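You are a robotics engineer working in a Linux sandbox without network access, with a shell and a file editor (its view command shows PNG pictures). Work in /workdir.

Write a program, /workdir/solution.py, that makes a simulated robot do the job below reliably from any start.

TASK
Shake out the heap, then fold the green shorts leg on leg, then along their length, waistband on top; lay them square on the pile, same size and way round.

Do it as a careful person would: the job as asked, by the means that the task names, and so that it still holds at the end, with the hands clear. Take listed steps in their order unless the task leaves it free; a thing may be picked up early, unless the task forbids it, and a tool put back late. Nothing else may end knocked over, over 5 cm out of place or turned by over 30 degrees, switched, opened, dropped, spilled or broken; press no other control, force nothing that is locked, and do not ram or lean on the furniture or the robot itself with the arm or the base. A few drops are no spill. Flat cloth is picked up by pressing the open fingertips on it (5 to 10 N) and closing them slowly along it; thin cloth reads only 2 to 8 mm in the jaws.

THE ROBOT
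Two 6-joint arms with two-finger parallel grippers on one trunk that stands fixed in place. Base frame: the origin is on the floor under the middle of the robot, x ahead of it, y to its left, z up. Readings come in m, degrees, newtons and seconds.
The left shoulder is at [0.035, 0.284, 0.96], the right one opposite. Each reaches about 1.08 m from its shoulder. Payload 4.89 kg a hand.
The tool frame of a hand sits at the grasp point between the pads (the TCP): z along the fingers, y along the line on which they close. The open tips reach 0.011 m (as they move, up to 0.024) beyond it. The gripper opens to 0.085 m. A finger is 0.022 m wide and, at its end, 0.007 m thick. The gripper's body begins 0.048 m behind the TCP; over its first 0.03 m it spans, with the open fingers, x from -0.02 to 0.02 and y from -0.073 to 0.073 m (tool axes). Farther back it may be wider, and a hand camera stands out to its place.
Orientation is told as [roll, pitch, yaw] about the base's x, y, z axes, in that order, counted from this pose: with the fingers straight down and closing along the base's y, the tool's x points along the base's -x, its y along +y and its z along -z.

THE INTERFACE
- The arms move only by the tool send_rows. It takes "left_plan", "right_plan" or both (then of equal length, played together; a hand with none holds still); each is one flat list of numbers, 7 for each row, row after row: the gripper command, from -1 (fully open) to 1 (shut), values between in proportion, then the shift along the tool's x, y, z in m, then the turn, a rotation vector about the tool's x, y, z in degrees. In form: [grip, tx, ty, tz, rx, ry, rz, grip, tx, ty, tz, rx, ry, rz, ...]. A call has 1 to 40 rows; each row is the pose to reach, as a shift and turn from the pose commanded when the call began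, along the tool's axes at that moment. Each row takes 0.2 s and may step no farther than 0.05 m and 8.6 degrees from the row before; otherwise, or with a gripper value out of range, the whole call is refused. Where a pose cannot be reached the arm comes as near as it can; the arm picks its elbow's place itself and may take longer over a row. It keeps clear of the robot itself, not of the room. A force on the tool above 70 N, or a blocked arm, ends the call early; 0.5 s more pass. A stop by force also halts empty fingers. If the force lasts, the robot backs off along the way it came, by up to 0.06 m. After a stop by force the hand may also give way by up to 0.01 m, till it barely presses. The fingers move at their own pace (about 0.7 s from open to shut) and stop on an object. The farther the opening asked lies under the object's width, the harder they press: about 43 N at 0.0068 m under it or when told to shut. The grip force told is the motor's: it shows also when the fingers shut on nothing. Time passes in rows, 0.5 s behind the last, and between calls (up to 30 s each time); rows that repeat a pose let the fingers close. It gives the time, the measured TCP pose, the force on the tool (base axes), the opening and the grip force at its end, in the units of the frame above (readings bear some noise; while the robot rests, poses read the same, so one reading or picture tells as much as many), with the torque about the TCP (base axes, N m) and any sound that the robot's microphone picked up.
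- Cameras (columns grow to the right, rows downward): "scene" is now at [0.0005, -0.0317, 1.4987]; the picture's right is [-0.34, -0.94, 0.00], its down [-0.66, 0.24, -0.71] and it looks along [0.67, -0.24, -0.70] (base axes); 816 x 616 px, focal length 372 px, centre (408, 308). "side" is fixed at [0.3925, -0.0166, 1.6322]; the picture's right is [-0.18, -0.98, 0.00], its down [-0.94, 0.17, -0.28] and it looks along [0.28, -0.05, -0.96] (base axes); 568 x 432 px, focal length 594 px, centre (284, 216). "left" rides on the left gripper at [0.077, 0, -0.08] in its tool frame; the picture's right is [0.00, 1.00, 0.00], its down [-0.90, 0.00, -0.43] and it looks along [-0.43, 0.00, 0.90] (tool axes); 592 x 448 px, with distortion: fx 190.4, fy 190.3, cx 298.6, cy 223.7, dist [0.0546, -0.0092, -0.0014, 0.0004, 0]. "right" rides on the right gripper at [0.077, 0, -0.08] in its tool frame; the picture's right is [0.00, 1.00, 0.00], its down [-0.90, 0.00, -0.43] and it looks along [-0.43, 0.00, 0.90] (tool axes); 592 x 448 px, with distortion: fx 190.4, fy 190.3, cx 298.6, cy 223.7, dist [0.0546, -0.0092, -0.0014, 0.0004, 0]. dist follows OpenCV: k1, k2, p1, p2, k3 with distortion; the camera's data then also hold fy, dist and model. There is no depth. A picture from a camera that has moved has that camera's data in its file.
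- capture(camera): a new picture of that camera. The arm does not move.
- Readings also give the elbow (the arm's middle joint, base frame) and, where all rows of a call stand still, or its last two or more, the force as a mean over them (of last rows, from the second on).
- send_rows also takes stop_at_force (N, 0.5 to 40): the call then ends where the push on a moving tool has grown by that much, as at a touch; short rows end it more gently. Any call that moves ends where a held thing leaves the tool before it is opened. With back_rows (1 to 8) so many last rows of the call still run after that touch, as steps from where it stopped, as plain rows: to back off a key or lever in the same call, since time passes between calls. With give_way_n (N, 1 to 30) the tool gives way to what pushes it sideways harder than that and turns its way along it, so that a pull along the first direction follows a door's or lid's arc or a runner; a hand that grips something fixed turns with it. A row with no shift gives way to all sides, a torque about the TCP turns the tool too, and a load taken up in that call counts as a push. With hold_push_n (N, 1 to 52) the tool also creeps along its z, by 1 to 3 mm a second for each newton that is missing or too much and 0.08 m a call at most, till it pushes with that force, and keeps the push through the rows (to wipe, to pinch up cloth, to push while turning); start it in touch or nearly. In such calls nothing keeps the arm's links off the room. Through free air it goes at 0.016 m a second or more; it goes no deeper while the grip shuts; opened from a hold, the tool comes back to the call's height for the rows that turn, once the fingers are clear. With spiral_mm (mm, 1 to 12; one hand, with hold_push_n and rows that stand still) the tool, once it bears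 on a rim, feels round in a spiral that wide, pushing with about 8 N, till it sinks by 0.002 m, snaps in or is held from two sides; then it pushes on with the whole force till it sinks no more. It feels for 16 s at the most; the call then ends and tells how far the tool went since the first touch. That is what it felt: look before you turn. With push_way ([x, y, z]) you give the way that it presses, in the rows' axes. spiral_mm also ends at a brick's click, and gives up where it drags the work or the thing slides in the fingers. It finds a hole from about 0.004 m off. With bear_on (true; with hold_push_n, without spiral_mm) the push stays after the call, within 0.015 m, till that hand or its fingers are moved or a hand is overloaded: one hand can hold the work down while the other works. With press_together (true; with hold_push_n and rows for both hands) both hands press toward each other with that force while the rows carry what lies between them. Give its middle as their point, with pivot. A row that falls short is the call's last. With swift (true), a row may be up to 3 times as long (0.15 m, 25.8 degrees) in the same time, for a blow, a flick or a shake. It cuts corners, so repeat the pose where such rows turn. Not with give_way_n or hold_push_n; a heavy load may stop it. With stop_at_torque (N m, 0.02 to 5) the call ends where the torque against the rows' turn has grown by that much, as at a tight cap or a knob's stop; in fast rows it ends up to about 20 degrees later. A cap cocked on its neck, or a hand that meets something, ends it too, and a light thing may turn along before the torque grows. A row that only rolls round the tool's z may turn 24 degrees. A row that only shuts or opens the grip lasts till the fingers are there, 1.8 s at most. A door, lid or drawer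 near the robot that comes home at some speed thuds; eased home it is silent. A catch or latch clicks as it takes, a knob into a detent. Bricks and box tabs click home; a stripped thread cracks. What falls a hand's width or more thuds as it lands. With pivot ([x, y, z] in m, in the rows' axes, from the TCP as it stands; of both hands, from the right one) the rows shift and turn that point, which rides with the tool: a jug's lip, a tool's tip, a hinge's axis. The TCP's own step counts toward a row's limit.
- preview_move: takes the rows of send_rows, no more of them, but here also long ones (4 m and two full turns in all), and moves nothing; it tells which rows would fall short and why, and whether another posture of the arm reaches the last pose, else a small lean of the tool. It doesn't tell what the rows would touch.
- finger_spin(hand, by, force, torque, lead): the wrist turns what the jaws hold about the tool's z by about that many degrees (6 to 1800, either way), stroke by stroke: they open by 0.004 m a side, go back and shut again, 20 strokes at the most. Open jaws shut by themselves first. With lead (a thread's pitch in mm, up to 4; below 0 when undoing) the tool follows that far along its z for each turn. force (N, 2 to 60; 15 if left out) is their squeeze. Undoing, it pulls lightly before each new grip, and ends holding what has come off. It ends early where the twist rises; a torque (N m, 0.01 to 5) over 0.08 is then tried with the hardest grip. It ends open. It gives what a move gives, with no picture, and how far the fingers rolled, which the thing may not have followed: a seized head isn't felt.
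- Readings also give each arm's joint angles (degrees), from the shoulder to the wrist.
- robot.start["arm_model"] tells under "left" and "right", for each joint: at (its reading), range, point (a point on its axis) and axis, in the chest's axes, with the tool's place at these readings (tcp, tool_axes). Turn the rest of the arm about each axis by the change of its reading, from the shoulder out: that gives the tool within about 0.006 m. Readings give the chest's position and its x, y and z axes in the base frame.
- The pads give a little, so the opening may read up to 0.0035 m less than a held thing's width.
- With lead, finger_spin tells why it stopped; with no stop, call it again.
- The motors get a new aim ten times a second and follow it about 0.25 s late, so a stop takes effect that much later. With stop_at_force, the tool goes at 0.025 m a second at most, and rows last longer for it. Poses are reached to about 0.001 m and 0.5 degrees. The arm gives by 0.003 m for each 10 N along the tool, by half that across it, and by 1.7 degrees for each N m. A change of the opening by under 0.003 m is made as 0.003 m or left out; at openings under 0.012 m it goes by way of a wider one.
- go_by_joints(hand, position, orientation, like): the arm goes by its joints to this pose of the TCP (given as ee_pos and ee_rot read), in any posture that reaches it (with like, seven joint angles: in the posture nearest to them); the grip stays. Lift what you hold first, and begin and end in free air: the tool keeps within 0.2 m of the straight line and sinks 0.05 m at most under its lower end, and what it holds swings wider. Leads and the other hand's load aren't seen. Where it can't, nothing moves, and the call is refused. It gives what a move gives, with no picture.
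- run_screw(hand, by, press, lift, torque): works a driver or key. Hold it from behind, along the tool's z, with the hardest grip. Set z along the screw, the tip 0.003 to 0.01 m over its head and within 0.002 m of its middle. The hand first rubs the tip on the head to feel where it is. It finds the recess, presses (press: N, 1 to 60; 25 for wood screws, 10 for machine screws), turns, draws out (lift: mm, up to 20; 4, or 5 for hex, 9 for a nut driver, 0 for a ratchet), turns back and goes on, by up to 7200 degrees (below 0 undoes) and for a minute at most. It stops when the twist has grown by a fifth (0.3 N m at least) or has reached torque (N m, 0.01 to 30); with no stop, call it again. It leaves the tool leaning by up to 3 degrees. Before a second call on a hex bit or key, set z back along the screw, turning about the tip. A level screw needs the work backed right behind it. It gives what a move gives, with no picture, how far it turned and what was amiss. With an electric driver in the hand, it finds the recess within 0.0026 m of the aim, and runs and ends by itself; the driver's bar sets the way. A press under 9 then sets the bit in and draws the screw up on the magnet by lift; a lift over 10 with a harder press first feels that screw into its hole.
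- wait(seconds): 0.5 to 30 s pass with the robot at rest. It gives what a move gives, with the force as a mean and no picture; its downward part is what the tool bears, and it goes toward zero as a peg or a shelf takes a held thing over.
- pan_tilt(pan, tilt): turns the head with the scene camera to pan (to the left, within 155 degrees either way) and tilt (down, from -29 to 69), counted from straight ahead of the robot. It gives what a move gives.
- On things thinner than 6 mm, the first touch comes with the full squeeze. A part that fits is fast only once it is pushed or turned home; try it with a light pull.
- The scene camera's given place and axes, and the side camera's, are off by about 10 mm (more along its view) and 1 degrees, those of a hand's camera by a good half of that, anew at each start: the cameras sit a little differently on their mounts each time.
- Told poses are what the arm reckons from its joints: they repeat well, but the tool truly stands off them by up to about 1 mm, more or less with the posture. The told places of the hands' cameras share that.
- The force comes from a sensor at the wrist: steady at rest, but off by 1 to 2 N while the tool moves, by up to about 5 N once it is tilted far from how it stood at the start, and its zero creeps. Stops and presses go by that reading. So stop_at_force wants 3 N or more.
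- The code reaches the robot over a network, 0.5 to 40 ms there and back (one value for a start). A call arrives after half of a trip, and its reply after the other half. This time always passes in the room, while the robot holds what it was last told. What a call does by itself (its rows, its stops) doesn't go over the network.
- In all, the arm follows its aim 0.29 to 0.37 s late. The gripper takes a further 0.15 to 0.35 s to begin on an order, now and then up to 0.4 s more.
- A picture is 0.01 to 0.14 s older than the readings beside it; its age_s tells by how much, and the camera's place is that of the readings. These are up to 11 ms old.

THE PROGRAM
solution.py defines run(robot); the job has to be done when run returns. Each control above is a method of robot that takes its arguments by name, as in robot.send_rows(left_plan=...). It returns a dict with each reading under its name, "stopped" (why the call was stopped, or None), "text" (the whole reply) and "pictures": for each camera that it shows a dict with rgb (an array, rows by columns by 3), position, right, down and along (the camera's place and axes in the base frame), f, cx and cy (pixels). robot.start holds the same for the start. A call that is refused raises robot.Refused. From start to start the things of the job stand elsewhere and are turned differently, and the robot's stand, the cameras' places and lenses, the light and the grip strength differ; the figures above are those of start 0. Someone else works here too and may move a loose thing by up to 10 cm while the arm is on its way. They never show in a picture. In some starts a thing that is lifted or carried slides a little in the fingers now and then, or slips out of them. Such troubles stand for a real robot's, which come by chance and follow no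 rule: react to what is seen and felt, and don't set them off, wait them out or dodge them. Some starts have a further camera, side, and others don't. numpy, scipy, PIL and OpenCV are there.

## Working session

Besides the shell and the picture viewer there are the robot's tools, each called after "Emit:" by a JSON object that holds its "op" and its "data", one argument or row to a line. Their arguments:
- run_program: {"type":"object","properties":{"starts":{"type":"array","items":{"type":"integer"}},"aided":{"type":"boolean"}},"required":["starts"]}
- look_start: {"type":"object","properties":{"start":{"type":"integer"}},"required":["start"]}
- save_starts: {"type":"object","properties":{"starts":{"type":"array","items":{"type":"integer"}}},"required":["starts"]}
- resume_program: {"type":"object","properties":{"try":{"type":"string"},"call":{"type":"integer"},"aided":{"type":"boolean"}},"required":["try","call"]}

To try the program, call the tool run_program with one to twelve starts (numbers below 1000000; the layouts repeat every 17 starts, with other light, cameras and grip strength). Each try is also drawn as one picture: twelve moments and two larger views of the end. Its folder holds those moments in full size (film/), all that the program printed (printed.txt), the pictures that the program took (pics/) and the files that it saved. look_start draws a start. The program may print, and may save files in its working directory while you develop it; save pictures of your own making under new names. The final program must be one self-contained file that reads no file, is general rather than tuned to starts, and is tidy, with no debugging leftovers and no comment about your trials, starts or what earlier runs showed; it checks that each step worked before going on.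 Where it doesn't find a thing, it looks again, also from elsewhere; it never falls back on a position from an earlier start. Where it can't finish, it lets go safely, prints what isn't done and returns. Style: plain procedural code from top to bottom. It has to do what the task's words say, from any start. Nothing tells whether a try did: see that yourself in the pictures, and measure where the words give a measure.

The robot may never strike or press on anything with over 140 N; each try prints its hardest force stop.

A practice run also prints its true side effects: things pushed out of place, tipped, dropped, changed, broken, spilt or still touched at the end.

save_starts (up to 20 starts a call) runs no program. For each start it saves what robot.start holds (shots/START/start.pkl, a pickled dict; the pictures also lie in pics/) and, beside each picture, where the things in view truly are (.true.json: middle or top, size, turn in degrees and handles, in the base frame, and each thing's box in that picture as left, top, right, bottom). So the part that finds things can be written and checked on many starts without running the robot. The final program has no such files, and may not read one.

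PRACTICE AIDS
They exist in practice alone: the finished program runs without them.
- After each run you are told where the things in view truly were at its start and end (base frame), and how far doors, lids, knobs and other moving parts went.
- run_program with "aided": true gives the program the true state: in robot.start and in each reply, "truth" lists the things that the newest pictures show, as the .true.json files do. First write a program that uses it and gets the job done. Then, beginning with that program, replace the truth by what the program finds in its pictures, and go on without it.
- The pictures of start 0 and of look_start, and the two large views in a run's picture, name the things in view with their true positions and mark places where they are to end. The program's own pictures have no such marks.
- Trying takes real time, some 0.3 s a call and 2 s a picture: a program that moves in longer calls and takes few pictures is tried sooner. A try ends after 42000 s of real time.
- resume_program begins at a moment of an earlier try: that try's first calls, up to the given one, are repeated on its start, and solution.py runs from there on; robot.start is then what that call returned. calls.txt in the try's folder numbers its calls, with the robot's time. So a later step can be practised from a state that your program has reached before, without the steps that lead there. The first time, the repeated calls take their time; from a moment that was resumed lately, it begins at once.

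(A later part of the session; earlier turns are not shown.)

```bash
cd /workdir && ls && cat build.sh && cat src/a_core.py
```

```text
base.py
build.sh
e1.py
e2.py
e3.py
e4.py
geo.py
mock.py
mont.py
pics
plog.py
runs
shots
sm.py
solution.py
src
start0
tmp
cat src/a_core.py src/b_survey.py src/c_fold.py src/z_dev.py > solution.py
"""Shakes out a heap of green shorts, folds them twice and lays them on their pile."""
import re
import pickle, time  #dev

import cv2
import numpy as np
from scipy.spatial import cKDTree
from scipy.spatial.transform import Rotation

# The cut of the shorts in m: half widths, and lengths counted from the top of the waistband.
WAIST, HIP, HEM = 0.195, 0.283, 0.305
BAND, RISE, LENGTH = 0.034, 0.275, 0.475
# A folded pair, seen from above: u from the second fold to the waistband, v to the left.
PACK = np.array([[0, 0], [0, -0.285], [0.05, -0.31], [0.205, -0.317], [0.205, -0.225], [0.278, -0.195], [0.278, 0]])
PILE_HEIGHT = 0.04

HANDS = ("left", "right")
SIDE = {"left": 1.0, "right": -1.0}
OTHER = {"left": "right", "right": "left"}
BASE = {h: np.array([0.06, 0.42 * SIDE[h]]) for h in HANDS}
DOWN = np.diag([-1.0, 1.0, -1.0])
OPEN = 0.085
S = {}


class Trouble(Exception):
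    """A step did not work."""


# ---------------------------------------------------------------- plane geometry

def unit(v):
    return np.asarray(v, float) / max(np.linalg.norm(v), 1e-9)


def heading(v):
    return np.degrees(np.arctan2(v[1], v[0]))


def way(angle):
    return np.array([np.cos(np.radians(angle)), np.sin(np.radians(angle))])


def wrap(angle, about=0.0, period=360.0):
    return (angle - about + period / 2) % period - period / 2 + about


def to_base(frame, uv):
    """A frame is (x, y, angle); u runs along its angle and v to the left of that."""
    return frame[:2] + np.asarray(uv, float) @ np.array([way(frame[2]), way(frame[2] + 90)])


def to_frame(frame, xy):
    return (np.asarray(xy, float) - frame[:2]) @ np.array([way(frame[2]), way(frame[2] + 90)]).T


def resample(polygon, step):
    ring = np.vstack([polygon, polygon[:1]])
    arc = np.r_[0, np.cumsum(np.linalg.norm(np.diff(ring, axis=0), axis=1))]
    marks = np.arange(0, arc[-1], step)
    return np.c_[np.interp(marks, arc, ring[:, 0]), np.interp(marks, arc, ring[:, 1])]


def area(polygon):
    x, y = polygon.T
    return 0.5 * (x @ np.roll(y, -1) - y @ np.roll(x, -1))


# ---------------------------------------------------------------- arms
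# A pose is [x, y, z, yaw, lean_x, lean_y]; the lean (degrees) tells where the fingers point.

def axes(pose):
    lean = Rotation.from_rotvec([pose[5], -pose[4], 0], degrees=True)
    return (lean * Rotation.from_euler("z", pose[3], degrees=True)).as_matrix() @ DOWN


def bearing(h, xy):
    return heading(np.asarray(xy[:2]) - [0.06, 0.3 * SIDE[h]])


def pose_of(h):
    p = np.array(S["reading"][h + "_ee_pos"], float)
    R = Rotation.from_euler("xyz", S["reading"][h + "_ee_rot"], degrees=True).as_matrix() @ DOWN
    lean = unit(R[:2, 2]) * np.degrees(np.arccos(np.clip(-R[2, 2], -1, 1)))
    upright = Rotation.from_rotvec([-lean[1], lean[0], 0], degrees=True).as_matrix() @ R
    return np.r_[p, wrap(heading(upright[:, 1]) - 90, bearing(h, p)), lean]


def posture(h, pose):
    """How much room the arm has left in this pose (m), and its wrist points and elbow."""
    mirror = np.array([1.0, SIDE[h], 1.0])
    shoulder = np.array([0.06, 0.42, 0.96])
    R = axes(pose)
    x, z = R[:, 0] * mirror, R[:, 2] * mirror
    outer = pose[:3] * mirror - 0.242 * z - shoulder
    radius = max(np.hypot(outer[0], outer[1]), 0.13)
    turn = np.arctan2(outer[1], outer[0]) + np.arcsin(0.127 / radius)
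    normal = np.array([np.sin(turn), -np.cos(turn), 0.0])
    link = unit(np.cross(normal, z))
    middle = outer - 0.1 * link
    inner = middle - 0.127 * normal
    span = np.linalg.norm(inner)
    elbow = 0.52 * inner + np.cross(normal, inner / span) * np.sqrt(max(0.425 ** 2 - (0.52 * span) ** 2, 0))
    bend = np.degrees(np.arccos(np.clip(z @ normal, -1, 1)))
    roll = np.degrees(np.arctan2(np.cross(-link, x) @ z, -link @ x))
    room = min(0.8 - span, radius - 0.3, (65 - abs(bend - 90)) / 200, (160 - abs(roll)) / 200)
    return room, (np.array([outer, middle, inner, elbow]) + shoulder) * mirror


def arm_balls(h, pose):
    """Centres and radii of balls that fill the hand and the forearm."""
    outer, middle, inner, elbow = posture(h, pose)[1]
    hand = np.array([[0, 0, 0], [0, 0.04, -0.055], [0, -0.04, -0.055], [0.08, 0, -0.085], [0, 0, -0.11], [0, 0, -0.17]])
    centres = np.vstack([pose[:3] + hand @ axes(pose).T, outer, middle, np.linspace(inner, elbow, 6)])
    return centres, np.r_[0.03, 0.035, 0.035, 0.035, 0.05, 0.05, 0.07, 0.07, 0.07, np.full(5, 0.055)]


def arm_gap(poses):
    (a, ra), (b, rb) = (arm_balls(h, poses[h]) for h in HANDS)
    return (np.linalg.norm(a[:, None] - b, axis=2) - ra[:, None] - rb).min()


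def reachable(h, xy, height, yaw, lean=(0, 0), along=None, most=70):
    """The pose at this height over the table, leaned as much more as the arm needs to get there."""
    along = way(bearing(h, xy)) if along is None else along
    tries = [np.r_[xy, S["table"] + height, yaw, np.add(lean, extra * along)]
             for extra in sorted(range(-most, most + 1, 5), key=abs)]
    for pose in tries:
        if posture(h, pose)[0] > 0:
            return pose
    return max(tries, key=lambda pose: posture(h, pose)[0])


def width(h):
    return S["reading"][h + "_gripper_width"]


def check_hold():
    empty = [h for h in S["holding"] if width(h) < 0.0008]
    S["holding"] -= set(empty)
    if empty:
        raise Trouble("the %s hand has no cloth" % empty[0])


def play(paths, **options):
    """Sends paths, lists of (pose, opening) by hand. Returns whether a wanted touch ended them."""
    count = len(next(iter(paths.values())))
    done = 0
    while done < count:
        plans = {}
        for h, path in paths.items():
            now = pose_of(h)
            R = axes(now)
            rows = [[1 - 2 * opening / OPEN, *(R.T @ (pose[:3] - now[:3])),
                     *Rotation.from_matrix(R.T @ axes(pose)).as_rotvec(degrees=True)]
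                    for pose, opening in path[done:done + 40]]
            plans[h + "_plan"] = np.ravel(rows).tolist()
            S["opening"][h] = path[-1][1]
        try:
            S["reading"] = S["robot"].send_rows(**plans, **options)
        except S["robot"].Refused as why:
            raise Trouble("a move was refused: %s" % why)
        stop = S["reading"]["stopped"]
        if stop: log("stop " + stop)  #dev
        check_hold()
        if not stop:
            done += 40
        elif "left the tool" in stop:
            rest = [{h: paths[h][k][0] for h in paths} for k in range(done + int(re.search(r"\d+", stop).group()) - 1, count)]
            lead = steps({h: pose_of(h) for h in paths}, rest[0], 0.045, 8)
            paths = {h: [(row[h], paths[h][-1][1]) for row in lead + rest[1:]] for h in paths}
            count, done = len(lead) + len(rest) - 1, 0
            if count == 1:
                break
        elif "stop_at_force" in options:
            return True
        else:
            raise Trouble(stop)
    return False


def steps(start, end, step, turn):
    """Rows from one set of poses to another, none longer than step (m) or turn (degrees)."""
    count = 1
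    for h in start:
        marks = Rotation.from_matrix([axes(pose) for pose in np.linspace(start[h], end[h], 7)])
        angle = 6 * np.degrees((marks[:-1].inv() * marks[1:]).magnitude().max())
        count = max(count, np.linalg.norm(end[h][:3] - start[h][:3]) / step, angle / turn)
    count = int(np.ceil(count - 1e-6))
    return [{h: start[h] + (end[h] - start[h]) * k / count for h in start} for k in range(1, count + 1)]


def go(*stations, step=0.046, opening=None, **options):
    """Moves through stations, poses by hand, unless the arms would meet on the way."""
    now = {h: pose_of(h) for h in HANDS}
    least_gap = min(arm_gap(now) - 0.005, 0.0)
    rows = []
    for station in stations:
        end = {h: np.array(station.get(h, now[h]), float) for h in HANDS}
        for h in HANDS:
            end[h][3] = wrap(end[h][3], bearing(h, end[h]))
        rows += steps(now, end, step, 8)
        now = end
    if min(arm_gap(row) for row in rows) < least_gap:
        raise Trouble("the arms would meet")
    moving = [h for h in HANDS if any(h in station for station in stations)]
    opening = {**S["opening"], **(opening or {})}
    return play({h: [(row[h], opening[h]) for row in rows] for h in moving}, **options)


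def shifted(hands, shift):
    return {h: pose_of(h) + np.r_[shift, 0, 0, 0] for h in hands}


def set_jaws(hands, opening):
    S["holding"] -= set(hands)
    play({h: [(pose_of(h), opening)] for h in hands})


def parked(h):
    y = SIDE[h] * max(SIDE[h] * S["work"][1] + 0.45, 0.25)
    return reachable(h, np.array([0.52, y]), 0.36, -45 * SIDE[h])


def tip_length(opening):
    """How far the fingertips reach beyond the grasp point."""
    return 0.011 + 0.0575 * (np.sqrt(1 - (0.6436 - (OPEN - opening) / 0.115) ** 2) - 0.7654)


# ---------------------------------------------------------------- pictures

def project(picture, points):
    d = np.asarray(points, float) - picture["position"]
    depth = d @ picture["along"]
    x, y = (d @ picture[k] / np.maximum(depth, 1e-3) for k in ("right", "down"))
    if picture.get("dist") is not None:
        k1, k2, p1, p2, k3 = picture["dist"]
        r = np.minimum(x * x + y * y, 4.5)
        gain = 1 + k1 * r + k2 * r ** 2 + k3 * r ** 3
        x, y = x * gain + 2 * p1 * x * y + p2 * (r + 2 * x * x), y * gain + p1 * (r + 2 * y * y) + 2 * p2 * x * y
    pixels = np.stack([picture["cx"] + picture["f"] * x, picture["cy"] + picture.get("fy", picture["f"]) * y], -1)
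    return np.where((depth > 0.01)[..., None], np.clip(pixels, -1e4, 1e4), -1e4)


def take(camera):
    picture = S["robot"].capture(camera=camera)["pictures"][camera]
    keep(picture, camera)  #dev
    return analyse(picture, camera)


def analyse(picture, camera):
    """Adds the brightness, the green cloth (judged against the wood) and what the fingers leave free."""
    rgb = cv2.GaussianBlur(picture["rgb"].astype(np.float32), (0, 0), 0.8) + 4
    over_red, over_blue = np.log(rgb[..., 1] / rgb[..., 0]), np.log(rgb[..., 1] / rgb[..., 2])
    if camera not in S["wood"]:
        wood = (over_blue - over_red > 0.3) & (over_red < 0) & (rgb.mean(-1) > 70)
        if wood.sum() > 2000:
            S["wood"][camera] = np.median(over_red[wood]), np.median(over_blue[wood])
    red, blue = S["wood"].get(camera, (-0.16, 0.37))
    a, b = over_red - red, over_blue - blue
    green = ((a > 0.15) & (b > -0.25) & (a + b > 0.04)).astype(np.uint8)
    free = np.ones(green.shape, np.float32)
    if camera in HANDS:
        free[int(picture["cy"]) + 16:] = 0
    return dict(picture, free=free, warmth=over_blue - over_red, light=np.log(picture["rgb"].mean(-1, dtype=np.float32) + 4),
                green=cv2.morphologyEx(green, cv2.MORPH_OPEN, np.ones((2, 2), np.uint8)).astype(np.float32))


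def sample(picture, layer, xy, z):
    """A layer of the picture at a grid of places on a level plane."""
    pixels = project(picture, np.concatenate([xy, np.full(xy.shape[:2] + (1,), z)], -1)).astype(np.float32)
    return cv2.remap(picture[layer], pixels[..., 0], pixels[..., 1], cv2.INTER_LINEAR)


def grid(centre, half, step, angle=0.0):
    marks = np.arange(-half, half, step)
    return to_base(np.r_[centre, angle], np.stack(np.meshgrid(marks, marks, indexing="ij"), -1))


def without_pile(picture):
    """The picture with the pile taken out of its green."""
    rim = to_base(S["pile"], PACK + 0.015 * np.sign(PACK - PACK.mean(0)))
    rim = resample(rim, 0.04)
    box = np.vstack([np.c_[rim, np.full(len(rim), S["table"] + z)] for z in (0.005, PILE_HEIGHT + 0.005)])
    pixels = project(picture, box)
    pixels = pixels[np.abs(pixels).max(1) < 5000].astype(np.int32)
    green = picture["green"].copy()
    if len(pixels) > 2:
        cv2.fillConvexPoly(green, cv2.convexHull(pixels), 0)
    return dict(picture, green=green)


def outlines(picture, centre, z, half=0.55, step=0.0025):
    """The outlines (counter-clockwise, a point every 4 mm) of the green things on a plane, largest first."""
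    xy = grid(centre, half, step)
    mask = ((sample(picture, "green", xy, z) > 0.5) & (sample(picture, "free", xy, z) > 0.5)).astype(np.uint8)
    mask = cv2.morphologyEx(mask, cv2.MORPH_CLOSE, np.ones((3, 3), np.uint8))
    mask = cv2.morphologyEx(mask, cv2.MORPH_OPEN, np.ones((3, 3), np.uint8))
    found = []
    for contour in cv2.findContours(mask, cv2.RETR_EXTERNAL, cv2.CHAIN_APPROX_NONE)[0]:
        ring = xy[contour[:, 0, 1], contour[:, 0, 0]]
        if abs(area(ring)) > 0.003:
            ring = sum(np.roll(ring, k, 0) for k in (-1, 0, 1)) / 3
            found.append(resample(ring if area(ring) > 0 else ring[::-1], 0.004))
    return sorted(found, key=area, reverse=True)


def match(outline, shape, angles):
    """The frame in which the shape lies best on the outline, and the distance left between them."""
    points = resample(shape, 0.005)
    tree, own_tree = cKDTree(outline), cKDTree(points)
    fits = []
    for angle in angles:
        frame = np.r_[outline.mean(0) - to_base(np.array([0, 0, angle]), points.mean(0)), angle]
        for _ in range(30):
            placed = to_base(frame, points)
            distance, index = tree.query(placed)
            weight = 1 / np.maximum(distance, 0.004)
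            middle, aim = np.average(placed, 0, weight), np.average(outline[index], 0, weight)
            m = ((placed - middle) * weight[:, None]).T @ (outline[index] - aim)
            turn = np.degrees(np.arctan2(m[0, 1] - m[1, 0], m[0, 0] + m[1, 1]))
            frame = np.r_[to_base(np.r_[aim, turn], frame[:2] - middle), frame[2] + turn]
        error = np.r_[distance, own_tree.query(to_frame(frame, outline))[0]]
        fits.append((np.sqrt(np.mean(error ** 2)), np.r_[frame[:2], wrap(frame[2])]))
    error, frame = min(fits, key=lambda fit: fit[0])
    return frame, error
```

```bash
cd /workdir && cat src/b_survey.py
```

```text
# ---------------------------------------------------------------- the table, the pile and the heap

def cloth_level(pictures):
    """The height at which the green things of different pictures fall on each other."""
    xy = grid([0.7, 0.15], 0.8, 0.01)
    levels = np.arange(0.5, 1.0, 0.01)
    scores = []
    for z in levels:
        green = [sample(p, "green", xy, z) * sample(p, "free", xy, z) for p in pictures]
        free = [sample(p, "free", xy, z) for p in pictures]
        pairs = [(i, k) for i in range(len(pictures)) for k in range(i)]
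        both = sum((green[i] * green[k]).sum() for i, k in pairs)
        either = sum((np.maximum(green[i], green[k]) * free[i] * free[k]).sum() for i, k in pairs)
        scores.append(both / (either + 50))
    return levels[np.argmax(scores)]


def find_things(pictures, z):
    """The frame of the pile and the middle of the heap; None for what is not seen."""
    things = [ring for p in pictures for ring in outlines(p, [0.7, 0.15], z, 0.9, 0.004) if 0.02 < area(ring) < 0.2]
    fits = [match(ring, PACK, range(0, 360, 45)) for ring in things]
    if not fits or min(error for _, error in fits) > 0.012:
        return None, None
    pile = min(fits, key=lambda fit: fit[1])[0]
    middle = to_base(pile, PACK.mean(0))
    others = np.array([ring.mean(0) for ring in things if np.linalg.norm(ring.mean(0) - middle) > 0.22])
    if not len(others):
        return pile, None
    votes = np.linalg.norm(others[:, None] - others, axis=2) < 0.12
    return pile, others[votes[np.argmax(votes.sum(1))]].mean(0)


def pile_distance(xy):
    """How far places lie outside the pile and the board under it."""
    low, high = PACK.min(0) - 0.02, PACK.max(0) + 0.02
    beyond = np.abs(to_frame(S["pile"], xy) - (low + high) / 2) - (high - low) / 2
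    return np.linalg.norm(np.maximum(beyond, 0), axis=-1) + np.minimum(beyond.max(-1), 0)


def find_edges(pictures, heap):
    """The table's edges, as (outward normal, offset): the first long sharp lines around the heap and the pile."""
    step, bins = 0.005, 150
    middle = (2 * heap + to_base(S["pile"], PACK.mean(0))) / 3
    xy = grid(middle, bins * step, step)
    maps = []
    for p in pictures:
        bare = (sample(p, "free", xy, S["table"]) > 0.99) & (sample(p, "green", xy, S["table"]) < 0.01)
        bare = cv2.erode((bare & (pile_distance(xy) > 0)).astype(np.uint8), np.ones((9, 9), np.uint8)) > 0
        fine, coarse, tint = (np.stack(np.gradient(cv2.GaussianBlur(sample(p, layer, xy, S["table"]), (0, 0), blur)), -1)[bare]
                              for layer, blur in (("light", 0.7), ("light", 3.5), ("warmth", 1.0)))
        fine *= (np.linalg.norm(fine, axis=-1) > 1.7 * np.linalg.norm(coarse, axis=-1))[:, None]
        maps.append(((fine / 0.025, tint / 0.06), xy[bare] - middle))

    def lines(angle):
        """By picture and distance: along what share of a line the brightness or the colour jumps."""
        shares = []
        for slopes, place in maps:
            across = place @ way(angle)
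            near = (np.abs(place @ way(angle + 90)) < 0.35) & (across > 0) & (across < bins * step)
            index = (across[near] / step).astype(int)
            count = np.bincount(index, minlength=bins)
            jumps = [np.clip(slope[near] @ way(angle), -1, 1) for slope in slopes]
            total = np.max([np.abs(np.bincount(index, jump, minlength=bins)) for jump in jumps], 0)
            shares.append(np.where(count > 40, total / np.maximum(count, 70), np.nan))
        return np.array(shares)

    angles = np.arange(0, 90, 1.0)
    angle = angles[np.argmax([sum(np.nansum(lines(a + k) ** 2) for k in (0, 90, 180, 270)) for a in angles])]
    edges = []
    for outward in angle + np.arange(0, 360, 90):
        shares = lines(outward)
        spread = cv2.dilate(np.nan_to_num(shares), np.ones((1, 7)))
        votes = (spread.max(0) + spread.sum(0) / np.maximum(np.isfinite(shares).sum(0), 2)) / 2
        offsets = middle @ way(outward) + (np.arange(bins) + 0.5) * step
        inside = max(heap @ way(outward) + 0.12, (to_base(S["pile"], PACK) @ way(outward)).max())
        strong = np.nonzero((votes > 0.57) & (offsets > inside))[0]
        if len(strong):
            edges.append((way(outward), offsets[strong[0]] + 3 * step))
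    return edges


def edge_distance(xy):
    """How far places lie inside the table's edges."""
    return np.min([offset - xy @ normal for normal, offset in S["edges"]] + [np.ones(xy.shape[:-1])], 0)


def free_distance(xy):
    return np.minimum(edge_distance(xy), pile_distance(xy))


def best_place(spots, hands, angles, liked=0.0):
    """The frame that best keeps spots (u, v, margin) on free table and points (hand, u, v, reach) within reach."""
    x, y, angle = (a.ravel() for a in np.meshgrid(np.arange(0.3, 1.0, 0.01), np.arange(-0.6, 0.7, 0.01), angles))
    origin, along, left = np.c_[x, y], way(angle).T, way(angle + 90).T
    lacks = [margin - free_distance(origin + u * along + v * left) for u, v, margin in spots]
    for h, u, v, reach in hands:
        distance = np.linalg.norm(origin + u * along + v * left - BASE[h], axis=1)
        lacks += [distance - reach, 0.42 - distance]
    best = np.argmin(np.exp(np.array(lacks) / 0.025).sum(0) + 0.5 * ((angle - liked) / 30) ** 2)
    return np.r_[origin[best], angle[best]]


def touch_table(xy, level):
    """Feels the height of the table at a bare spot."""
    h = nearer_hand(xy)
    S["table"] = level
    go({h: reachable(h, xy, 0.07, 0), OTHER[h]: parked(OTHER[h])}, opening={h: OPEN})
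    if not go(shifted([h], [0, 0, -0.17]), stop_at_force=4):
        raise Trouble("no table is felt")
    go({h: pose_of(h)}, {h: pose_of(h)}, {h: pose_of(h)}, hold_push_n=4)
    pose = pose_of(h)
    S["table"] = pose[2] + axes(pose)[2, 2] * tip_length(OPEN) + 0.001
    log("touched %.4f" % S["table"])  #dev
    go(shifted([h], [0, 0, 0.2]))


def nearer_hand(xy):
    return min(HANDS, key=lambda h: np.linalg.norm(xy - BASE[h]))


def look(xy, distance, yaw=0.0, h=None):
    """A picture from above; the other hand steps aside."""
    h = h or nearer_hand(xy)
    poses = []
    for lean in range(0, 50, 5):
        pose = np.r_[0, 0, 0, wrap(yaw, bearing(h, xy), 180), lean * way(bearing(h, xy))]
        pose[:3] = np.r_[xy, S["table"]] - axes(pose) @ [0.077 - 0.05 * distance, 0, distance - 0.08]
        poses.append(pose)
    pose = max(poses, key=lambda pose: min(posture(h, pose)[0], 0))
    go({h: pose, OTHER[h]: parked(OTHER[h])}, opening={h: OPEN})
    return take(h)


def look_at_pile():
    """Finds the pile anew from above, and returns that picture."""
    for distance in (0.45, 0.6):
        middle = to_base(S["pile"], PACK.mean(0))
        picture = look(middle, distance, S["pile"][2], "left")
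        rings = outlines(picture, middle, S["table"] + PILE_HEIGHT)
        fits = [match(ring, PACK, S["pile"][2] + np.array([-25, 0, 25])) for ring in rings
                if np.linalg.norm(ring.mean(0) - middle) < 0.2]
        if fits and min(error for _, error in fits) < 0.012:
            S["pile"] = min(fits, key=lambda fit: fit[1])[0]
            break
    return picture


def survey():
    """Finds the table, the pile and the heap, and picks the middle of the free part of the table."""
    for x, y, z, pan in ((0.6, 0.07, 1.25, 0), (0.65, 0.3, 1.3, 25), (0.65, -0.2, 1.3, -25)):
        go({h: np.r_[x, y + 0.28 * SIDE[h], z, 0, -5, 0] for h in HANDS}, opening={h: OPEN for h in HANDS})
        S["reading"] = S["robot"].pan_tilt(pan=pan, tilt=40)
        pictures = [take(camera) for camera in ("left", "right", "scene")]
        level = cloth_level(pictures)
        S["pile"], heap = find_things(pictures, level)
        if heap is not None:
            break
    else:
        raise Trouble("the heap and the pile are not both seen")
    S["table"], S["work"], S["shorts"] = level - 0.02, heap, heap
    xy = grid(heap, 0.5, 0.02).reshape(-1, 2)
    S["edges"] = find_edges(pictures, heap)
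    room = np.minimum(free_distance(xy), np.linalg.norm(xy - heap, axis=1) - 0.15)
    reach = np.min([np.linalg.norm(xy - BASE[h], axis=1) for h in HANDS], 0)
    touch_table(xy[np.argmax(np.minimum(room, 0.09) - np.maximum(np.abs(reach - 0.68) - 0.2, 0) - 0.01 * reach)], level)
    look_at_pile()
    S["edges"] = find_edges(pictures, heap)
    spots = [(*(0.2 * way(angle)), 0.0) for angle in range(0, 360, 45)]
    S["work"] = best_place(spots, [(h, 0, 0, 0.92) for h in HANDS], [0.0])[:2]
    S["reading"] = S["robot"].pan_tilt(pan=float(heading(S["work"])), tilt=36)
    log("survey level %.2f pile %s edges %s work %s" % (level, S["pile"].round(3), [(round(heading(n)), round(float(o), 2)) for n, o in S["edges"]], S["work"]))  #dev
```

```bash
cd /workdir && cat src/c_fold.py
```

```text
# ---------------------------------------------------------------- handling cloth

def pinch_pose(h, xy, closing, yaw_near, opening, thickness=0.004, tilt=0.0, lean=(0, 0)):
    """Open fingertips just over cloth at xy, to close along the given angle.

    With tilt, the finger ahead in that direction stands higher than the other.
    """
    yaw = wrap(closing - 90, yaw_near, 180)
    pose = reachable(h, xy, 0.02, yaw, np.add(lean, tilt * way(closing)), way(yaw), 30)
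    R = axes(pose)
    height = thickness + 0.011 * abs(R[2, 0]) + (opening / 2 + 0.007) * abs(R[2, 1])
    pose[:3] = np.r_[xy, S["table"] + height] - R[:, 2] * tip_length(opening)
    return pose


def pinch(poses, opening):
    """Presses the open fingertips on the cloth and closes them slowly."""
    above = {h: pose + [0, 0, 0.1, 0, 0, 0] for h, pose in poses.items()}
    idle = {h: parked(h) for h in HANDS if h not in poses and h not in S["holding"]}
    go({**above, **idle}, opening=opening)
    go({h: pose + [0, 0, 0.02, 0, 0, 0] for h, pose in poses.items()}, poses)
    log("at")  #dev
    play({h: [(pose_of(h), gap) for gap in (opening[h], opening[h], opening[h], opening[h] / 2, 0)] for h in poses},
         hold_push_n=7)
    log("pinched")  #dev
    S["holding"] |= set(poses)
    check_hold()


def release(back):
    """Opens a little and draws the hands out of the cloth, by hand along the given shift, then upward."""
    set_jaws(list(back), 0.035)
    out = {h: pose_of(h) + np.r_[shift, 0, 0, 0] for h, shift in back.items()}
    go(out, {h: pose + [0, 0, 0.13, 0, 0, 0] for h, pose in out.items()})
    log("released")  #dev


def shake(hands, depth, times):
    low, high = shifted(hands, [0, 0, -depth]), shifted(hands, [0, 0, 0])
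    play({h: [(pose[h], 0) for pose in (low, low, high, high) * times] for h in hands}, swift=True)
    log("shaken")  #dev


def stretch(longest):
    """Parts the hands step by step till the cloth between them is just taut; returns their distance."""
    def apart():
        return pose_of("left")[:3] - pose_of("right")[:3]

    def pull():
        return np.subtract(S["reading"]["right_force"], S["reading"]["left_force"]) @ unit(apart()) / 2

    slack = min(pull(), 2.0)
    while pull() - slack < 2.5 and np.linalg.norm(apart()) < longest:
        go({h: pose_of(h) + np.r_[0.006 * SIDE[h] * unit(apart()), 0, 0, 0] for h in HANDS})
    log("stretched %.3f %.1f" % (np.linalg.norm(apart()), pull() - slack))  #dev
    return np.linalg.norm(apart()) - 0.001 * max(pull() - slack, 0) - 0.004


def pair(frame, u, span, height, yaw, lean=15):
    """Both hands side by side across a frame, the fingers pointing a little along it."""
    return {h: reachable(h, to_base(frame, [u, SIDE[h] * span / 2]), height, frame[2] - yaw * SIDE[h], lean * way(frame[2]))
            for h in HANDS}


def held_frame():
    """The frame between the two hands, with the left one on its left."""
    left, right = (pose_of(h)[:2] for h in HANDS)
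    return np.r_[(left + right) / 2, heading(left - right) - 90], np.linalg.norm(left - right)


def turning(start, end):
    """Frames from start to end, at most 30 degrees apart."""
    end = np.r_[end[:2], wrap(end[2], start[2])]
    return np.linspace(start, end, int(abs(end[2] - start[2]) // 30) + 2)[1:]


def let_go():
    """Puts down whatever is still held, over the free table, and clears the hands."""
    if len(S["holding"]) == 2:
        set_jaws(["right"], 0.05)
    idle = [h for h in HANDS if h not in S["holding"]]
    set_jaws(idle, 0.05)
    go({h: reachable(h, pose_of(h)[:2] + [0, 0.05 * SIDE[h]], max(pose_of(h)[2] - S["table"], 0.2), pose_of(h)[3]) for h in idle},
       {h: parked(h) for h in idle})
    for h in list(S["holding"]):
        yaw = pose_of(h)[3]
        go({h: reachable(h, S["work"] - [0, 0.1 * SIDE[h]], max(pose_of(h)[2] - S["table"], 0.4), yaw)},
           {h: reachable(h, S["work"] + [0, 0.12 * SIDE[h]], 0.12, yaw)})
        release({h: [0, 0, 0.05]})
        S["shorts"] = S["work"]


# ---------------------------------------------------------------- shaking out

def see_shorts(distance=0.6, yaw=0.0):
    """A picture of the shorts on the table and their outline."""
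    for xy in (S["shorts"], S["work"], S["work"] + [-0.15, -0.15], S["work"] + [0.1, 0.3]):
        for _ in range(2):
            picture = without_pile(look(xy, distance, yaw))
            rings = [ring for ring in outlines(picture, xy, S["table"] + 0.006) if edge_distance(ring.mean(0)) > -0.03]
            if not rings or area(rings[0]) < 0.015:
                break
            S["shorts"] = (rings[0].max(0) + rings[0].min(0)) / 2
            if np.linalg.norm(S["shorts"] - xy) < 0.07:
                return picture, rings[0]
            xy = S["shorts"]
        else:
            return picture, rings[0]
    raise Trouble("the shorts are not seen")


def tip_of(ring, score):
    """The point of an outline with the best score, and the way from there into the cloth."""
    index = np.argmax(score)
    inward = unit(ring[np.arange(index - 14, index + 15) % len(ring)].mean(0) - ring[index])
    return ring[index], inward


def grab_heap(ring):
    """Takes the heap by the part that sticks out farthest."""
    score = np.linalg.norm(ring - ring.mean(0), axis=1)
    score -= 3 * np.maximum(0.04 - free_distance(ring), 0)
    score -= 3 * np.maximum(np.min([np.linalg.norm(ring - BASE[h], axis=1) for h in HANDS], 0) - 0.92, 0)
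    for missed in S["grabbed"]:
        score -= 0.2 * (np.linalg.norm(ring - missed, axis=1) < 0.04)
    tip, inward = tip_of(ring, score)
    S["grabbed"].append(tip)
    h = nearer_hand(tip)
    pinch({h: pinch_pose(h, tip + 0.033 * inward, heading(inward) + 90, bearing(h, tip), 0.05, 0.008)}, {h: 0.05})
    return h


def hanging_length(h):
    """How far the cloth hangs down from a hand, as the head sees it."""
    picture = without_pile(take("scene"))
    hand = pose_of(h)[:3]
    ahead = unit(hand[:2] - picture["position"][:2])
    side, drop = np.meshgrid(np.arange(-0.2, 0.2, 0.005), np.arange(0, 0.8, 0.005))
    plane = np.concatenate([hand[:2] + side[..., None] * [-ahead[1], ahead[0]], hand[2] - drop[..., None]], -1)
    pixels = project(picture, plane).astype(np.float32)
    mask = (cv2.remap(picture["green"], pixels[..., 0], pixels[..., 1], cv2.INTER_LINEAR) > 0.5).astype(np.uint8)
    count, labels = cv2.connectedComponents(cv2.morphologyEx(mask, cv2.MORPH_CLOSE, np.ones((7, 3), np.uint8)))
    sizes = np.bincount(labels[drop < 0.4], minlength=count + 1)[1:]
    if sizes.max() < 60:
        raise Trouble("no cloth is seen hanging from the %s hand" % h)
    return float(np.clip(drop[labels == 1 + np.argmax(sizes)].max(), 0.3, 0.74))


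def take_lowest_point(h):
    """Shakes the shorts from one hand, trails their lowest point on the table and takes it with the other.

    Returns how long they hung.
    """
    other, away = OTHER[h], 90 * SIDE[h]
    frame = best_place([(-0.08, 0, 0.03), (0.03, 0.1, 0.03), (0.03, -0.1, 0.03), (0.3, 0, 0)],
                       [(other, -0.05, 0, 0.9), (h, -0.03, 0, 0.9), (h, 0.33, 0, 0.9)], away + np.arange(-30, 31, 15), away)
    yaw, top = -50 * SIDE[h], to_base(frame, [-0.03, 0])
    go({h: reachable(h, (pose_of(h)[:2] + top) / 2, 0.35, (pose_of(h)[3] + yaw) / 2), other: parked(other)},
       {h: reachable(h, top, 0.78, yaw)}, opening={other: OPEN})
    shake([h], 0.1, 2)
    length = hanging_length(h)
    log("hang %.3f" % length)  #dev
    end = to_base(frame, [0.33, 0])
    go({h: reachable(h, top, length + 0.01, yaw)},
       {h: reachable(h, end, length - 0.19, yaw),
        other: reachable(other, to_base(frame, [0.01, 0]), 0.26, frame[2])})
    for _ in range(3):
        rings = outlines(without_pile(take(other)), frame[:2], S["table"] + 0.004, 0.3)
        if not rings:
            raise Trouble("the trailing end is not seen")
        tip, inward = tip_of(rings[0], -to_frame(frame, rings[0])[:, 0] - np.maximum(0.02 - free_distance(rings[0]), 0))
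        closing = frame[2] + np.clip(wrap(heading(inward) - frame[2]), -40, 40) + 90
        try:
            pinch({other: pinch_pose(other, tip + 0.03 * inward, closing, frame[2], 0.05)}, {other: 0.05})
            return length
        except Trouble:
            if S["holding"] != {h}:
                raise
            set_jaws([other], OPEN)
            go({other: reachable(other, tip + 0.03 * inward, 0.26, frame[2]), **shifted([h], [0, 0, -0.04])})
    raise Trouble("the trailing end stays on the table")


def spread(ring):
    """Gets two far corners of the heap into the hands and lays it down between them."""
    h = grab_heap(ring)
    length = take_lowest_point(h)
    if length < 0.56:
        set_jaws([h], OPEN)
        length = take_lowest_point(OTHER[h])
    span = float(np.clip(length - 0.13, 0.32, 0.52))
    spots = [(u, side * v, 0.0) for u, v in ((0.06, 0.15), (0.2, 0.24), (0.42, 0.2)) for side in (1, -1)] + [(0.5, 0, 0)]
    hands = [(h, u, SIDE[h] * 0.24, 1.02) for h in HANDS for u in (0, 0.43)]
    frame = best_place(spots, hands, np.arange(-45, 46, 5))
    go(pair(frame, 0.12, span, 0.56, 55))
    shake(HANDS, 0.08, 1)
    take("scene")  #dev
    go(pair(frame, 0, span, 0.46, 55), pair(frame, 0.33, span, 0.22, 55), pair(frame, 0.43, span - 0.05, 0.07, 55))
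    release({h: [0, 0, 0.04] for h in HANDS})
    S["shorts"] = to_base(frame, [0.25, 0])


def waist_edges(picture, ring):
    """Stretches of the outline between two corners that may be the waistband: (score, points), best first.

    The waistband shows by its seam, a thin dark line that runs along the edge.
    """
    ahead, behind = np.roll(ring, -6, 0) - ring, ring - np.roll(ring, 6, 0)
    bend = wrap(heading(ahead.T) - heading(behind.T))
    inward = way(heading((ahead + behind).T) + 90).T
    depths = BAND + np.arange(-0.014, 0.0141, 0.002)
    light = sample(picture, "light", ring[:, None] + inward[:, None] * depths[:, None], S["table"] + 0.005)
    light = sum(np.roll(light, k, 0) for k in range(-2, 3)) / 5
    dip = (np.minimum(light[:, :-6], light[:, 6:]) - light[:, 3:-3]).max(1)
    seam = np.clip((dip - 0.005) / 0.015, 0, 1)
    corners = np.nonzero((bend > 35) & (bend >= np.max([np.roll(bend, k) for k in range(-5, 6)], 0)))[0]
    found = []
    for first in corners:
        for last in corners:
            index = np.arange(first, last + 1 + len(ring) * (last < first)) % len(ring)
            arc = 0.004 * (len(index) - 1)
            if 0.26 < arc < 0.45 and np.linalg.norm(ring[first] - ring[last]) > 0.78 * arc:
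                found.append((seam[index[6:-6]].mean() - 2 * abs(arc - 2 * WAIST), ring[index]))
    return sorted(found, key=lambda edge: -edge[0])


def find_waist(picture, ring):
    """The waistband's edge from its left corner to its right one, checked from close by, or None."""
    for score, edge in waist_edges(picture, ring)[:3]:
        log("edge %.2f %s %s" % (score, edge[0].round(3), edge[-1].round(3)))  #dev
        if score > 0.1:
            middle = (edge[0] + edge[-1] + 2 * edge[len(edge) // 2]) / 4
            close = without_pile(look(middle, 0.3, heading(edge[0] - edge[-1]) - 90))
            found = [e for near in outlines(close, middle, S["table"] + 0.005, 0.32, 0.002)[:1] for e in waist_edges(close, near)]
            if found: log("close %.2f %s %s" % (found[0][0], found[0][1][0].round(3), found[0][1][-1].round(3)))  #dev
            if found and found[0][0] > 0.45:
                return found[0][1]
    return None


def lay_flat(edge):
    """Takes the waistband by both corners, shakes the shorts and lays them out, the legs away from the robot."""
    options = []
    for hands in (HANDS, HANDS[::-1]):
        poses = {}
        for h, points in zip(hands, (edge, edge[::-1])):
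            along = unit(points[14] - points[3])
            inward = way(heading(along) + (90 if points is edge else -90))
            outward = heading(points[0] - points[-1])
            poses[h] = pinch_pose(h, points[6] + 0.024 * inward, heading(inward), outward + 180, 0.04)
        options.append((min(min(posture(h, poses[h])[0] for h in HANDS), arm_gap(poses), 0.01)
                        + 0.01 * (poses["left"][1] - poses["right"][1]), poses))
    room, poses = max(options, key=lambda option: option[0])
    if room < -0.02 or min(free_distance(poses[h][:2]) for h in HANDS) < -0.005:
        return False
    pinch(poses, {h: 0.04 for h in HANDS})
    spots = [(u, side * v, margin) for u, v, margin in ((0, 0.2, 0.01), (0.27, 0.27, -0.03), (0.47, 0.27, -0.03)) for side in (1, -1)]
    hands = [(h, u, SIDE[h] * 0.17, 1.02) for h in HANDS for u in (0, 0.53)]
    far = nearer_hand(S["work"])
    frame = best_place(spots + [(0.58, 0, 0)], hands + [(far, 0.45, 0, 1.0)], np.arange(-45, 46, 5))
    start, span = held_frame()
    span -= 0.01
    marks = turning(start, np.r_[to_base(frame, [0.3, 0]), frame[2]])
    go(shifted(HANDS, [0, 0, 0.04]), *[pair(mark, 0, span, 0.2 + 0.42 * (k + 1) / len(marks), 90) for k, mark in enumerate(marks)])
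    span = stretch(2 * WAIST - 0.02)
    go(pair(frame, 0.3, span, 0.62, 90))
    shake(HANDS, 0.12, 2)
    take("scene")  #dev
    go(pair(frame, 0.53, span, 0.48, 90), pair(frame, 0.24, span, 0.25, 90, 25), pair(frame, 0.06, span, 0.07, 90, 40),
       pair(frame, 0.01, span, 0.028, 90, 40))
    log("laid flat")  #dev
    release({h: np.r_[-0.035 * way(frame[2]), 0.02] for h in HANDS})
    S["shorts"] = to_base(frame, [LENGTH / 2, 0])
    S["angle"] = frame[2]
    return True


# ---------------------------------------------------------------- folding

HALF = np.array([[0, 0], [0, -WAIST], [RISE, -HIP], [LENGTH, -0.295], [LENGTH, -0.01], [RISE, 0]])
FLAT = np.array([[0, WAIST], [0, -WAIST], [RISE, -0.27], [LENGTH, -0.27], [LENGTH, 0.27], [RISE, 0.27]])


def crossings(points, axis, value):
    """Where an outline crosses the line on which one coordinate has this value: the other one, sorted."""
    side = points[:, axis] > value
    return np.sort(points[side != np.roll(side, 1), 1 - axis])


def hull_of(ring):
    hull = cv2.convexHull(ring.astype(np.float32))[:, 0].astype(float)
    return resample(hull if area(hull) > 0 else hull[::-1], 0.004)


def middle_line(ring):
    """The middle of the waistband, the place between the legs at their hems and the gap there; None unless flat."""
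    frame, error = match(hull_of(ring), FLAT, [S["angle"]])
    log("flat? error %.4f area %.3f" % (error, area(ring)))  #dev
    if error > 0.02 or area(ring) < 0.185:
        return None
    uv = to_frame(frame, ring)
    top = crossings(uv, 1, 0)[0]
    sides = np.array([crossings(uv, 0, top + u)[[0, -1]] for u in (0.03, 0.05, 0.07)])
    hem = min(crossings(uv, 1, v)[-1] for v in (-0.08, 0.08)) - 0.02
    cuts = crossings(uv, 0, hem)
    gaps = [gap for gap in cuts[1:-1].reshape(-1, 2) if abs(gap.mean()) < 0.06] or [np.full(2, cuts[[0, -1]].mean())]
    gap = max(gaps, key=np.ptp)
    log("hem %.3f gap %s waist %s" % (hem - top + 0.02, gap.round(3), sides.mean(0).round(3)))  #dev
    return to_base(frame, [top + 0.014, sides.mean()]), to_base(frame, [hem, gap.mean()]), np.ptp(gap)


def fold_leg_on_leg(waist, hems, gap):
    """Lifts the shorts by their middle line, so that the legs hang against each other, and lays them on their side."""
    angle = heading(hems - waist)
    opening = float(np.clip(gap + 0.036, 0.045, OPEN))
    far = nearer_hand(hems)
    near = OTHER[far]
    pinch({far: pinch_pose(far, hems, angle + 90, angle, opening), near: pinch_pose(near, waist, angle + 90, angle, 0.04)},
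          {far: opening, near: 0.04})
    spots = [(0, 0, 0.01), (0, -0.2, 0.01), (0.27, 0, 0), (0.27, -0.29, -0.01), (0.47, 0, 0), (0.47, -0.3, -0.01), (0.56, -0.15, 0)]
    hands = [(h, u, v, 1.02) for h, u in ((far, 0.45), (near, 0.0)) for v in (0, -0.34)] + [(far, 0, -0.1, 0.9)]
    frame = best_place(spots, hands, np.arange(-45, 46, 5))

    def line(frame, v, span, height, roll):
        for roll_near in np.linspace(roll, -20, 5):
            poses = {h: reachable(h, to_base(frame, [u, v]), height, frame[2], r * way(frame[2] - 90))
                     for h, u, r in ((far, span, roll), (near, 0, roll_near))}
            if arm_gap(poses) > 0.03:
                break
        return poses

    span = np.linalg.norm(pose_of(far)[:2] - pose_of(near)[:2]) - 0.012
    go(line(np.r_[pose_of(near)[:2], angle], 0, span, 0.2, 0), line(frame, -0.2, span, 0.38, 0))
    span = stretch(LENGTH - 0.02)
    go(line(frame, -0.22, span, 0.38, 0))
    shake(HANDS, 0.05, 1)
    take("scene"), take(near), take(far)  #dev
    go(line(frame, -0.36, span, 0.3, 0), line(frame, -0.18, span, 0.18, 15), line(frame, -0.05, span, 0.06, 30),
       line(frame, 0, span, 0.028, 30))
    log("laid half")  #dev
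    release({h: np.r_[0.035 * way(frame[2] + 90), 0.02] for h in HANDS})
    S["shorts"], S["angle"] = to_base(frame, [LENGTH / 2, -0.14]), frame[2]


def half_frame(ring):
    """The frame of shorts that lie leg on leg, at the fold's waist end; None if they do not lie so."""
    frame, error = match(ring, HALF, [S["angle"]])
    log("half? error %.4f area %.3f" % (error, area(ring)))  #dev
    return frame if error < 0.022 else None


def fold_in_length(frame, ring):
    """Takes the waistband and lays it over the hems, so that the pack gets the size of those on the pile."""
    size = np.ptp(PACK, axis=0)
    frame[2] += np.degrees(np.clip(size[1] - 0.008 - np.ptp(to_frame(frame, ring)[:, 1]), 0, 0.025) / LENGTH)
    uv = to_frame(frame, ring)
    sides = crossings(uv, 0, crossings(uv, 1, -0.1)[0] + 0.025)[[-1, 0]]
    grips = {"left": sides[0] - 0.028, "right": sides[1] + 0.028}
    if "1" in S["variant"]: grips = {nearer_hand(to_base(frame, [0.5, -0.1])): sides.mean() - 0.01}  #dev
    tops = {h: crossings(uv, 1, v)[0] for h, v in grips.items()}
    leans = {h: -20 * SIDE[h] * way(frame[2] + 90) * (len(grips) - 1) for h in grips}
    yaws = {h: frame[2] - 90 * SIDE[h] for h in grips}
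    inset, tilt = (0.012, 8) if "e" in S["variant"] else (0.025, 0)  #dev
    pinch({h: pinch_pose(h, to_base(frame, [tops[h] + inset, v]), frame[2], yaws[h], 0.04, 0.003 if tilt else 0.008, tilt, leans[h])
           for h, v in grips.items()}, {h: 0.04 for h in grips})
    travel = 2 * size[0] - 0.03
    top = np.mean(list(tops.values()))

    def band(u, height, flipped=False, roll=0):
        return {h: reachable(h, to_base(frame, [top + u + (top - tops[h] if flipped else tops[h] - top), v]), height, yaws[h],
                             leans[h] + roll * way(frame[2])) for h, v in grips.items()}

    for drag in np.arange(0.02, 0.23, 0.02):
        if all(np.linalg.norm(to_base(frame, [top + travel - drag, v]) - BASE[h]) < 0.93 for h, v in grips.items()):
            break
    start = 0.02 - drag
    go(band(0.02, 0.05, roll=15), band(start, 0.05, roll=15), band(start + 0.12 * travel, 0.15),
       band(start + 0.45 * travel, 0.21, True), band(start + 0.8 * travel, 0.15, True, -10), band(start + travel, 0.055, True, -20),
       band(start + travel, 0.035, True, -20), step=0.04)
    log("folded drag %.2f" % drag)  #dev
    release({h: np.r_[0.035 * way(frame[2]), 0.02] for h in grips})
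    S["shorts"], S["angle"] = to_base(frame, [top + start + travel - 0.12, -0.15]), frame[2]


def pack_frame(ring):
    """The frame of the folded pack; None if the shorts do not lie so."""
    frame, error = match(ring, PACK, [S["angle"]])
    log("pack? error %.4f size %s" % (error, np.ptp(to_frame(frame, ring), axis=0).round(3)))  #dev
    return frame if error < 0.03 else None


def stack(frame, ring):
    """Takes the pack by its second fold and draws it onto the pile."""
    h = "left"
    uv = to_frame(frame, ring)
    middle = (uv.max(0) + uv.min(0)) / 2
    v = uv[:, 1].max() - 0.137
    edge = crossings(uv, 1, v)[0]
    inset, tilt, opening, thickness = {"p": (0.035, 0, 0.05, 0.016), "s": (0.018, 14, 0.06, 0.002), "c": (0.014, 40, 0.06, 0.002)}[S["variant"][-1]]  #dev
    pinch({h: pinch_pose(h, to_base(frame, [edge + inset, v]), frame[2], frame[2] - 90, opening, thickness, tilt)}, {h: opening})
    aim = (PACK.max(0) + PACK.min(0)) / 2 + [edge + 0.015, v] - middle
    pile = S["pile"]

    def over(u, height, lean):
        return {h: reachable(h, to_base(pile, aim + [u, 0]), PILE_HEIGHT + height, pile[2] - 90, lean * way(pile[2]))}

    go({h: reachable(h, to_base(frame, [edge + 0.06, v]), 0.15, frame[2] - 90, 15 * way(frame[2]))},
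       {h: reachable(h, to_base(frame, [edge + 0.2, v]), 0.36, frame[2] - 90)}, step=0.035)
    log("pack up")  #dev
    take("scene"), take("left")  #dev
    go(over(0.33, 0.31, 0), over(0.33, 0.28, 0), step=0.035)
    take("scene")  #dev
    go(over(0.17, 0.17, 15), over(0.04, 0.06, 40), over(0, 0.028, 45), step=0.03)
    log("on pile")  #dev
    release({h: np.r_[-0.04 * way(pile[2]), 0.02]})


# ---------------------------------------------------------------- the job

def fold_and_stack():
    """Looks at the shorts and does the next step, until they lie on the pile."""
    state = "heap"
    for _ in range(S["rounds"]):
        try:
            picture, ring = see_shorts(0.45 if state in ("half", "pack") else 0.6, S["angle"])
            log("see " + state)  #dev
            if state == "pack" and (frame := pack_frame(ring)) is not None:
                look_at_pile()
                stack(frame, ring)
                look(to_base(S["pile"], PACK.mean(0)), 0.45, S["pile"][2], "left"), take("scene"), log("end")  #dev
                return
            if state in ("half", "pack") and (frame := half_frame(ring)) is not None:
                fold_in_length(frame, ring)
                state = "pack"
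            elif state in ("flat", "half") and (line := middle_line(ring)) is not None:
                fold_leg_on_leg(*line)
                state = "half"
            elif state != "heap" and (edge := dev_waist(find_waist(picture, ring), ring)) is not None and lay_flat(edge):
                state = "flat"
            else:
                spread(ring)
                state = "spread"
        except Trouble as trouble:
            log("trouble %s" % trouble)  #dev
            let_go()
    raise Trouble("too many tries")


def run(robot):
    S.update(robot=robot, reading=robot.start, holding=set(), wood={}, grabbed=[], angle=0.0,
             opening={h: OPEN for h in HANDS})
    dev_begin()  #dev
    try:
        survey()
        fold_and_stack()
    except Trouble as trouble:
        print("Not done:", trouble)
```

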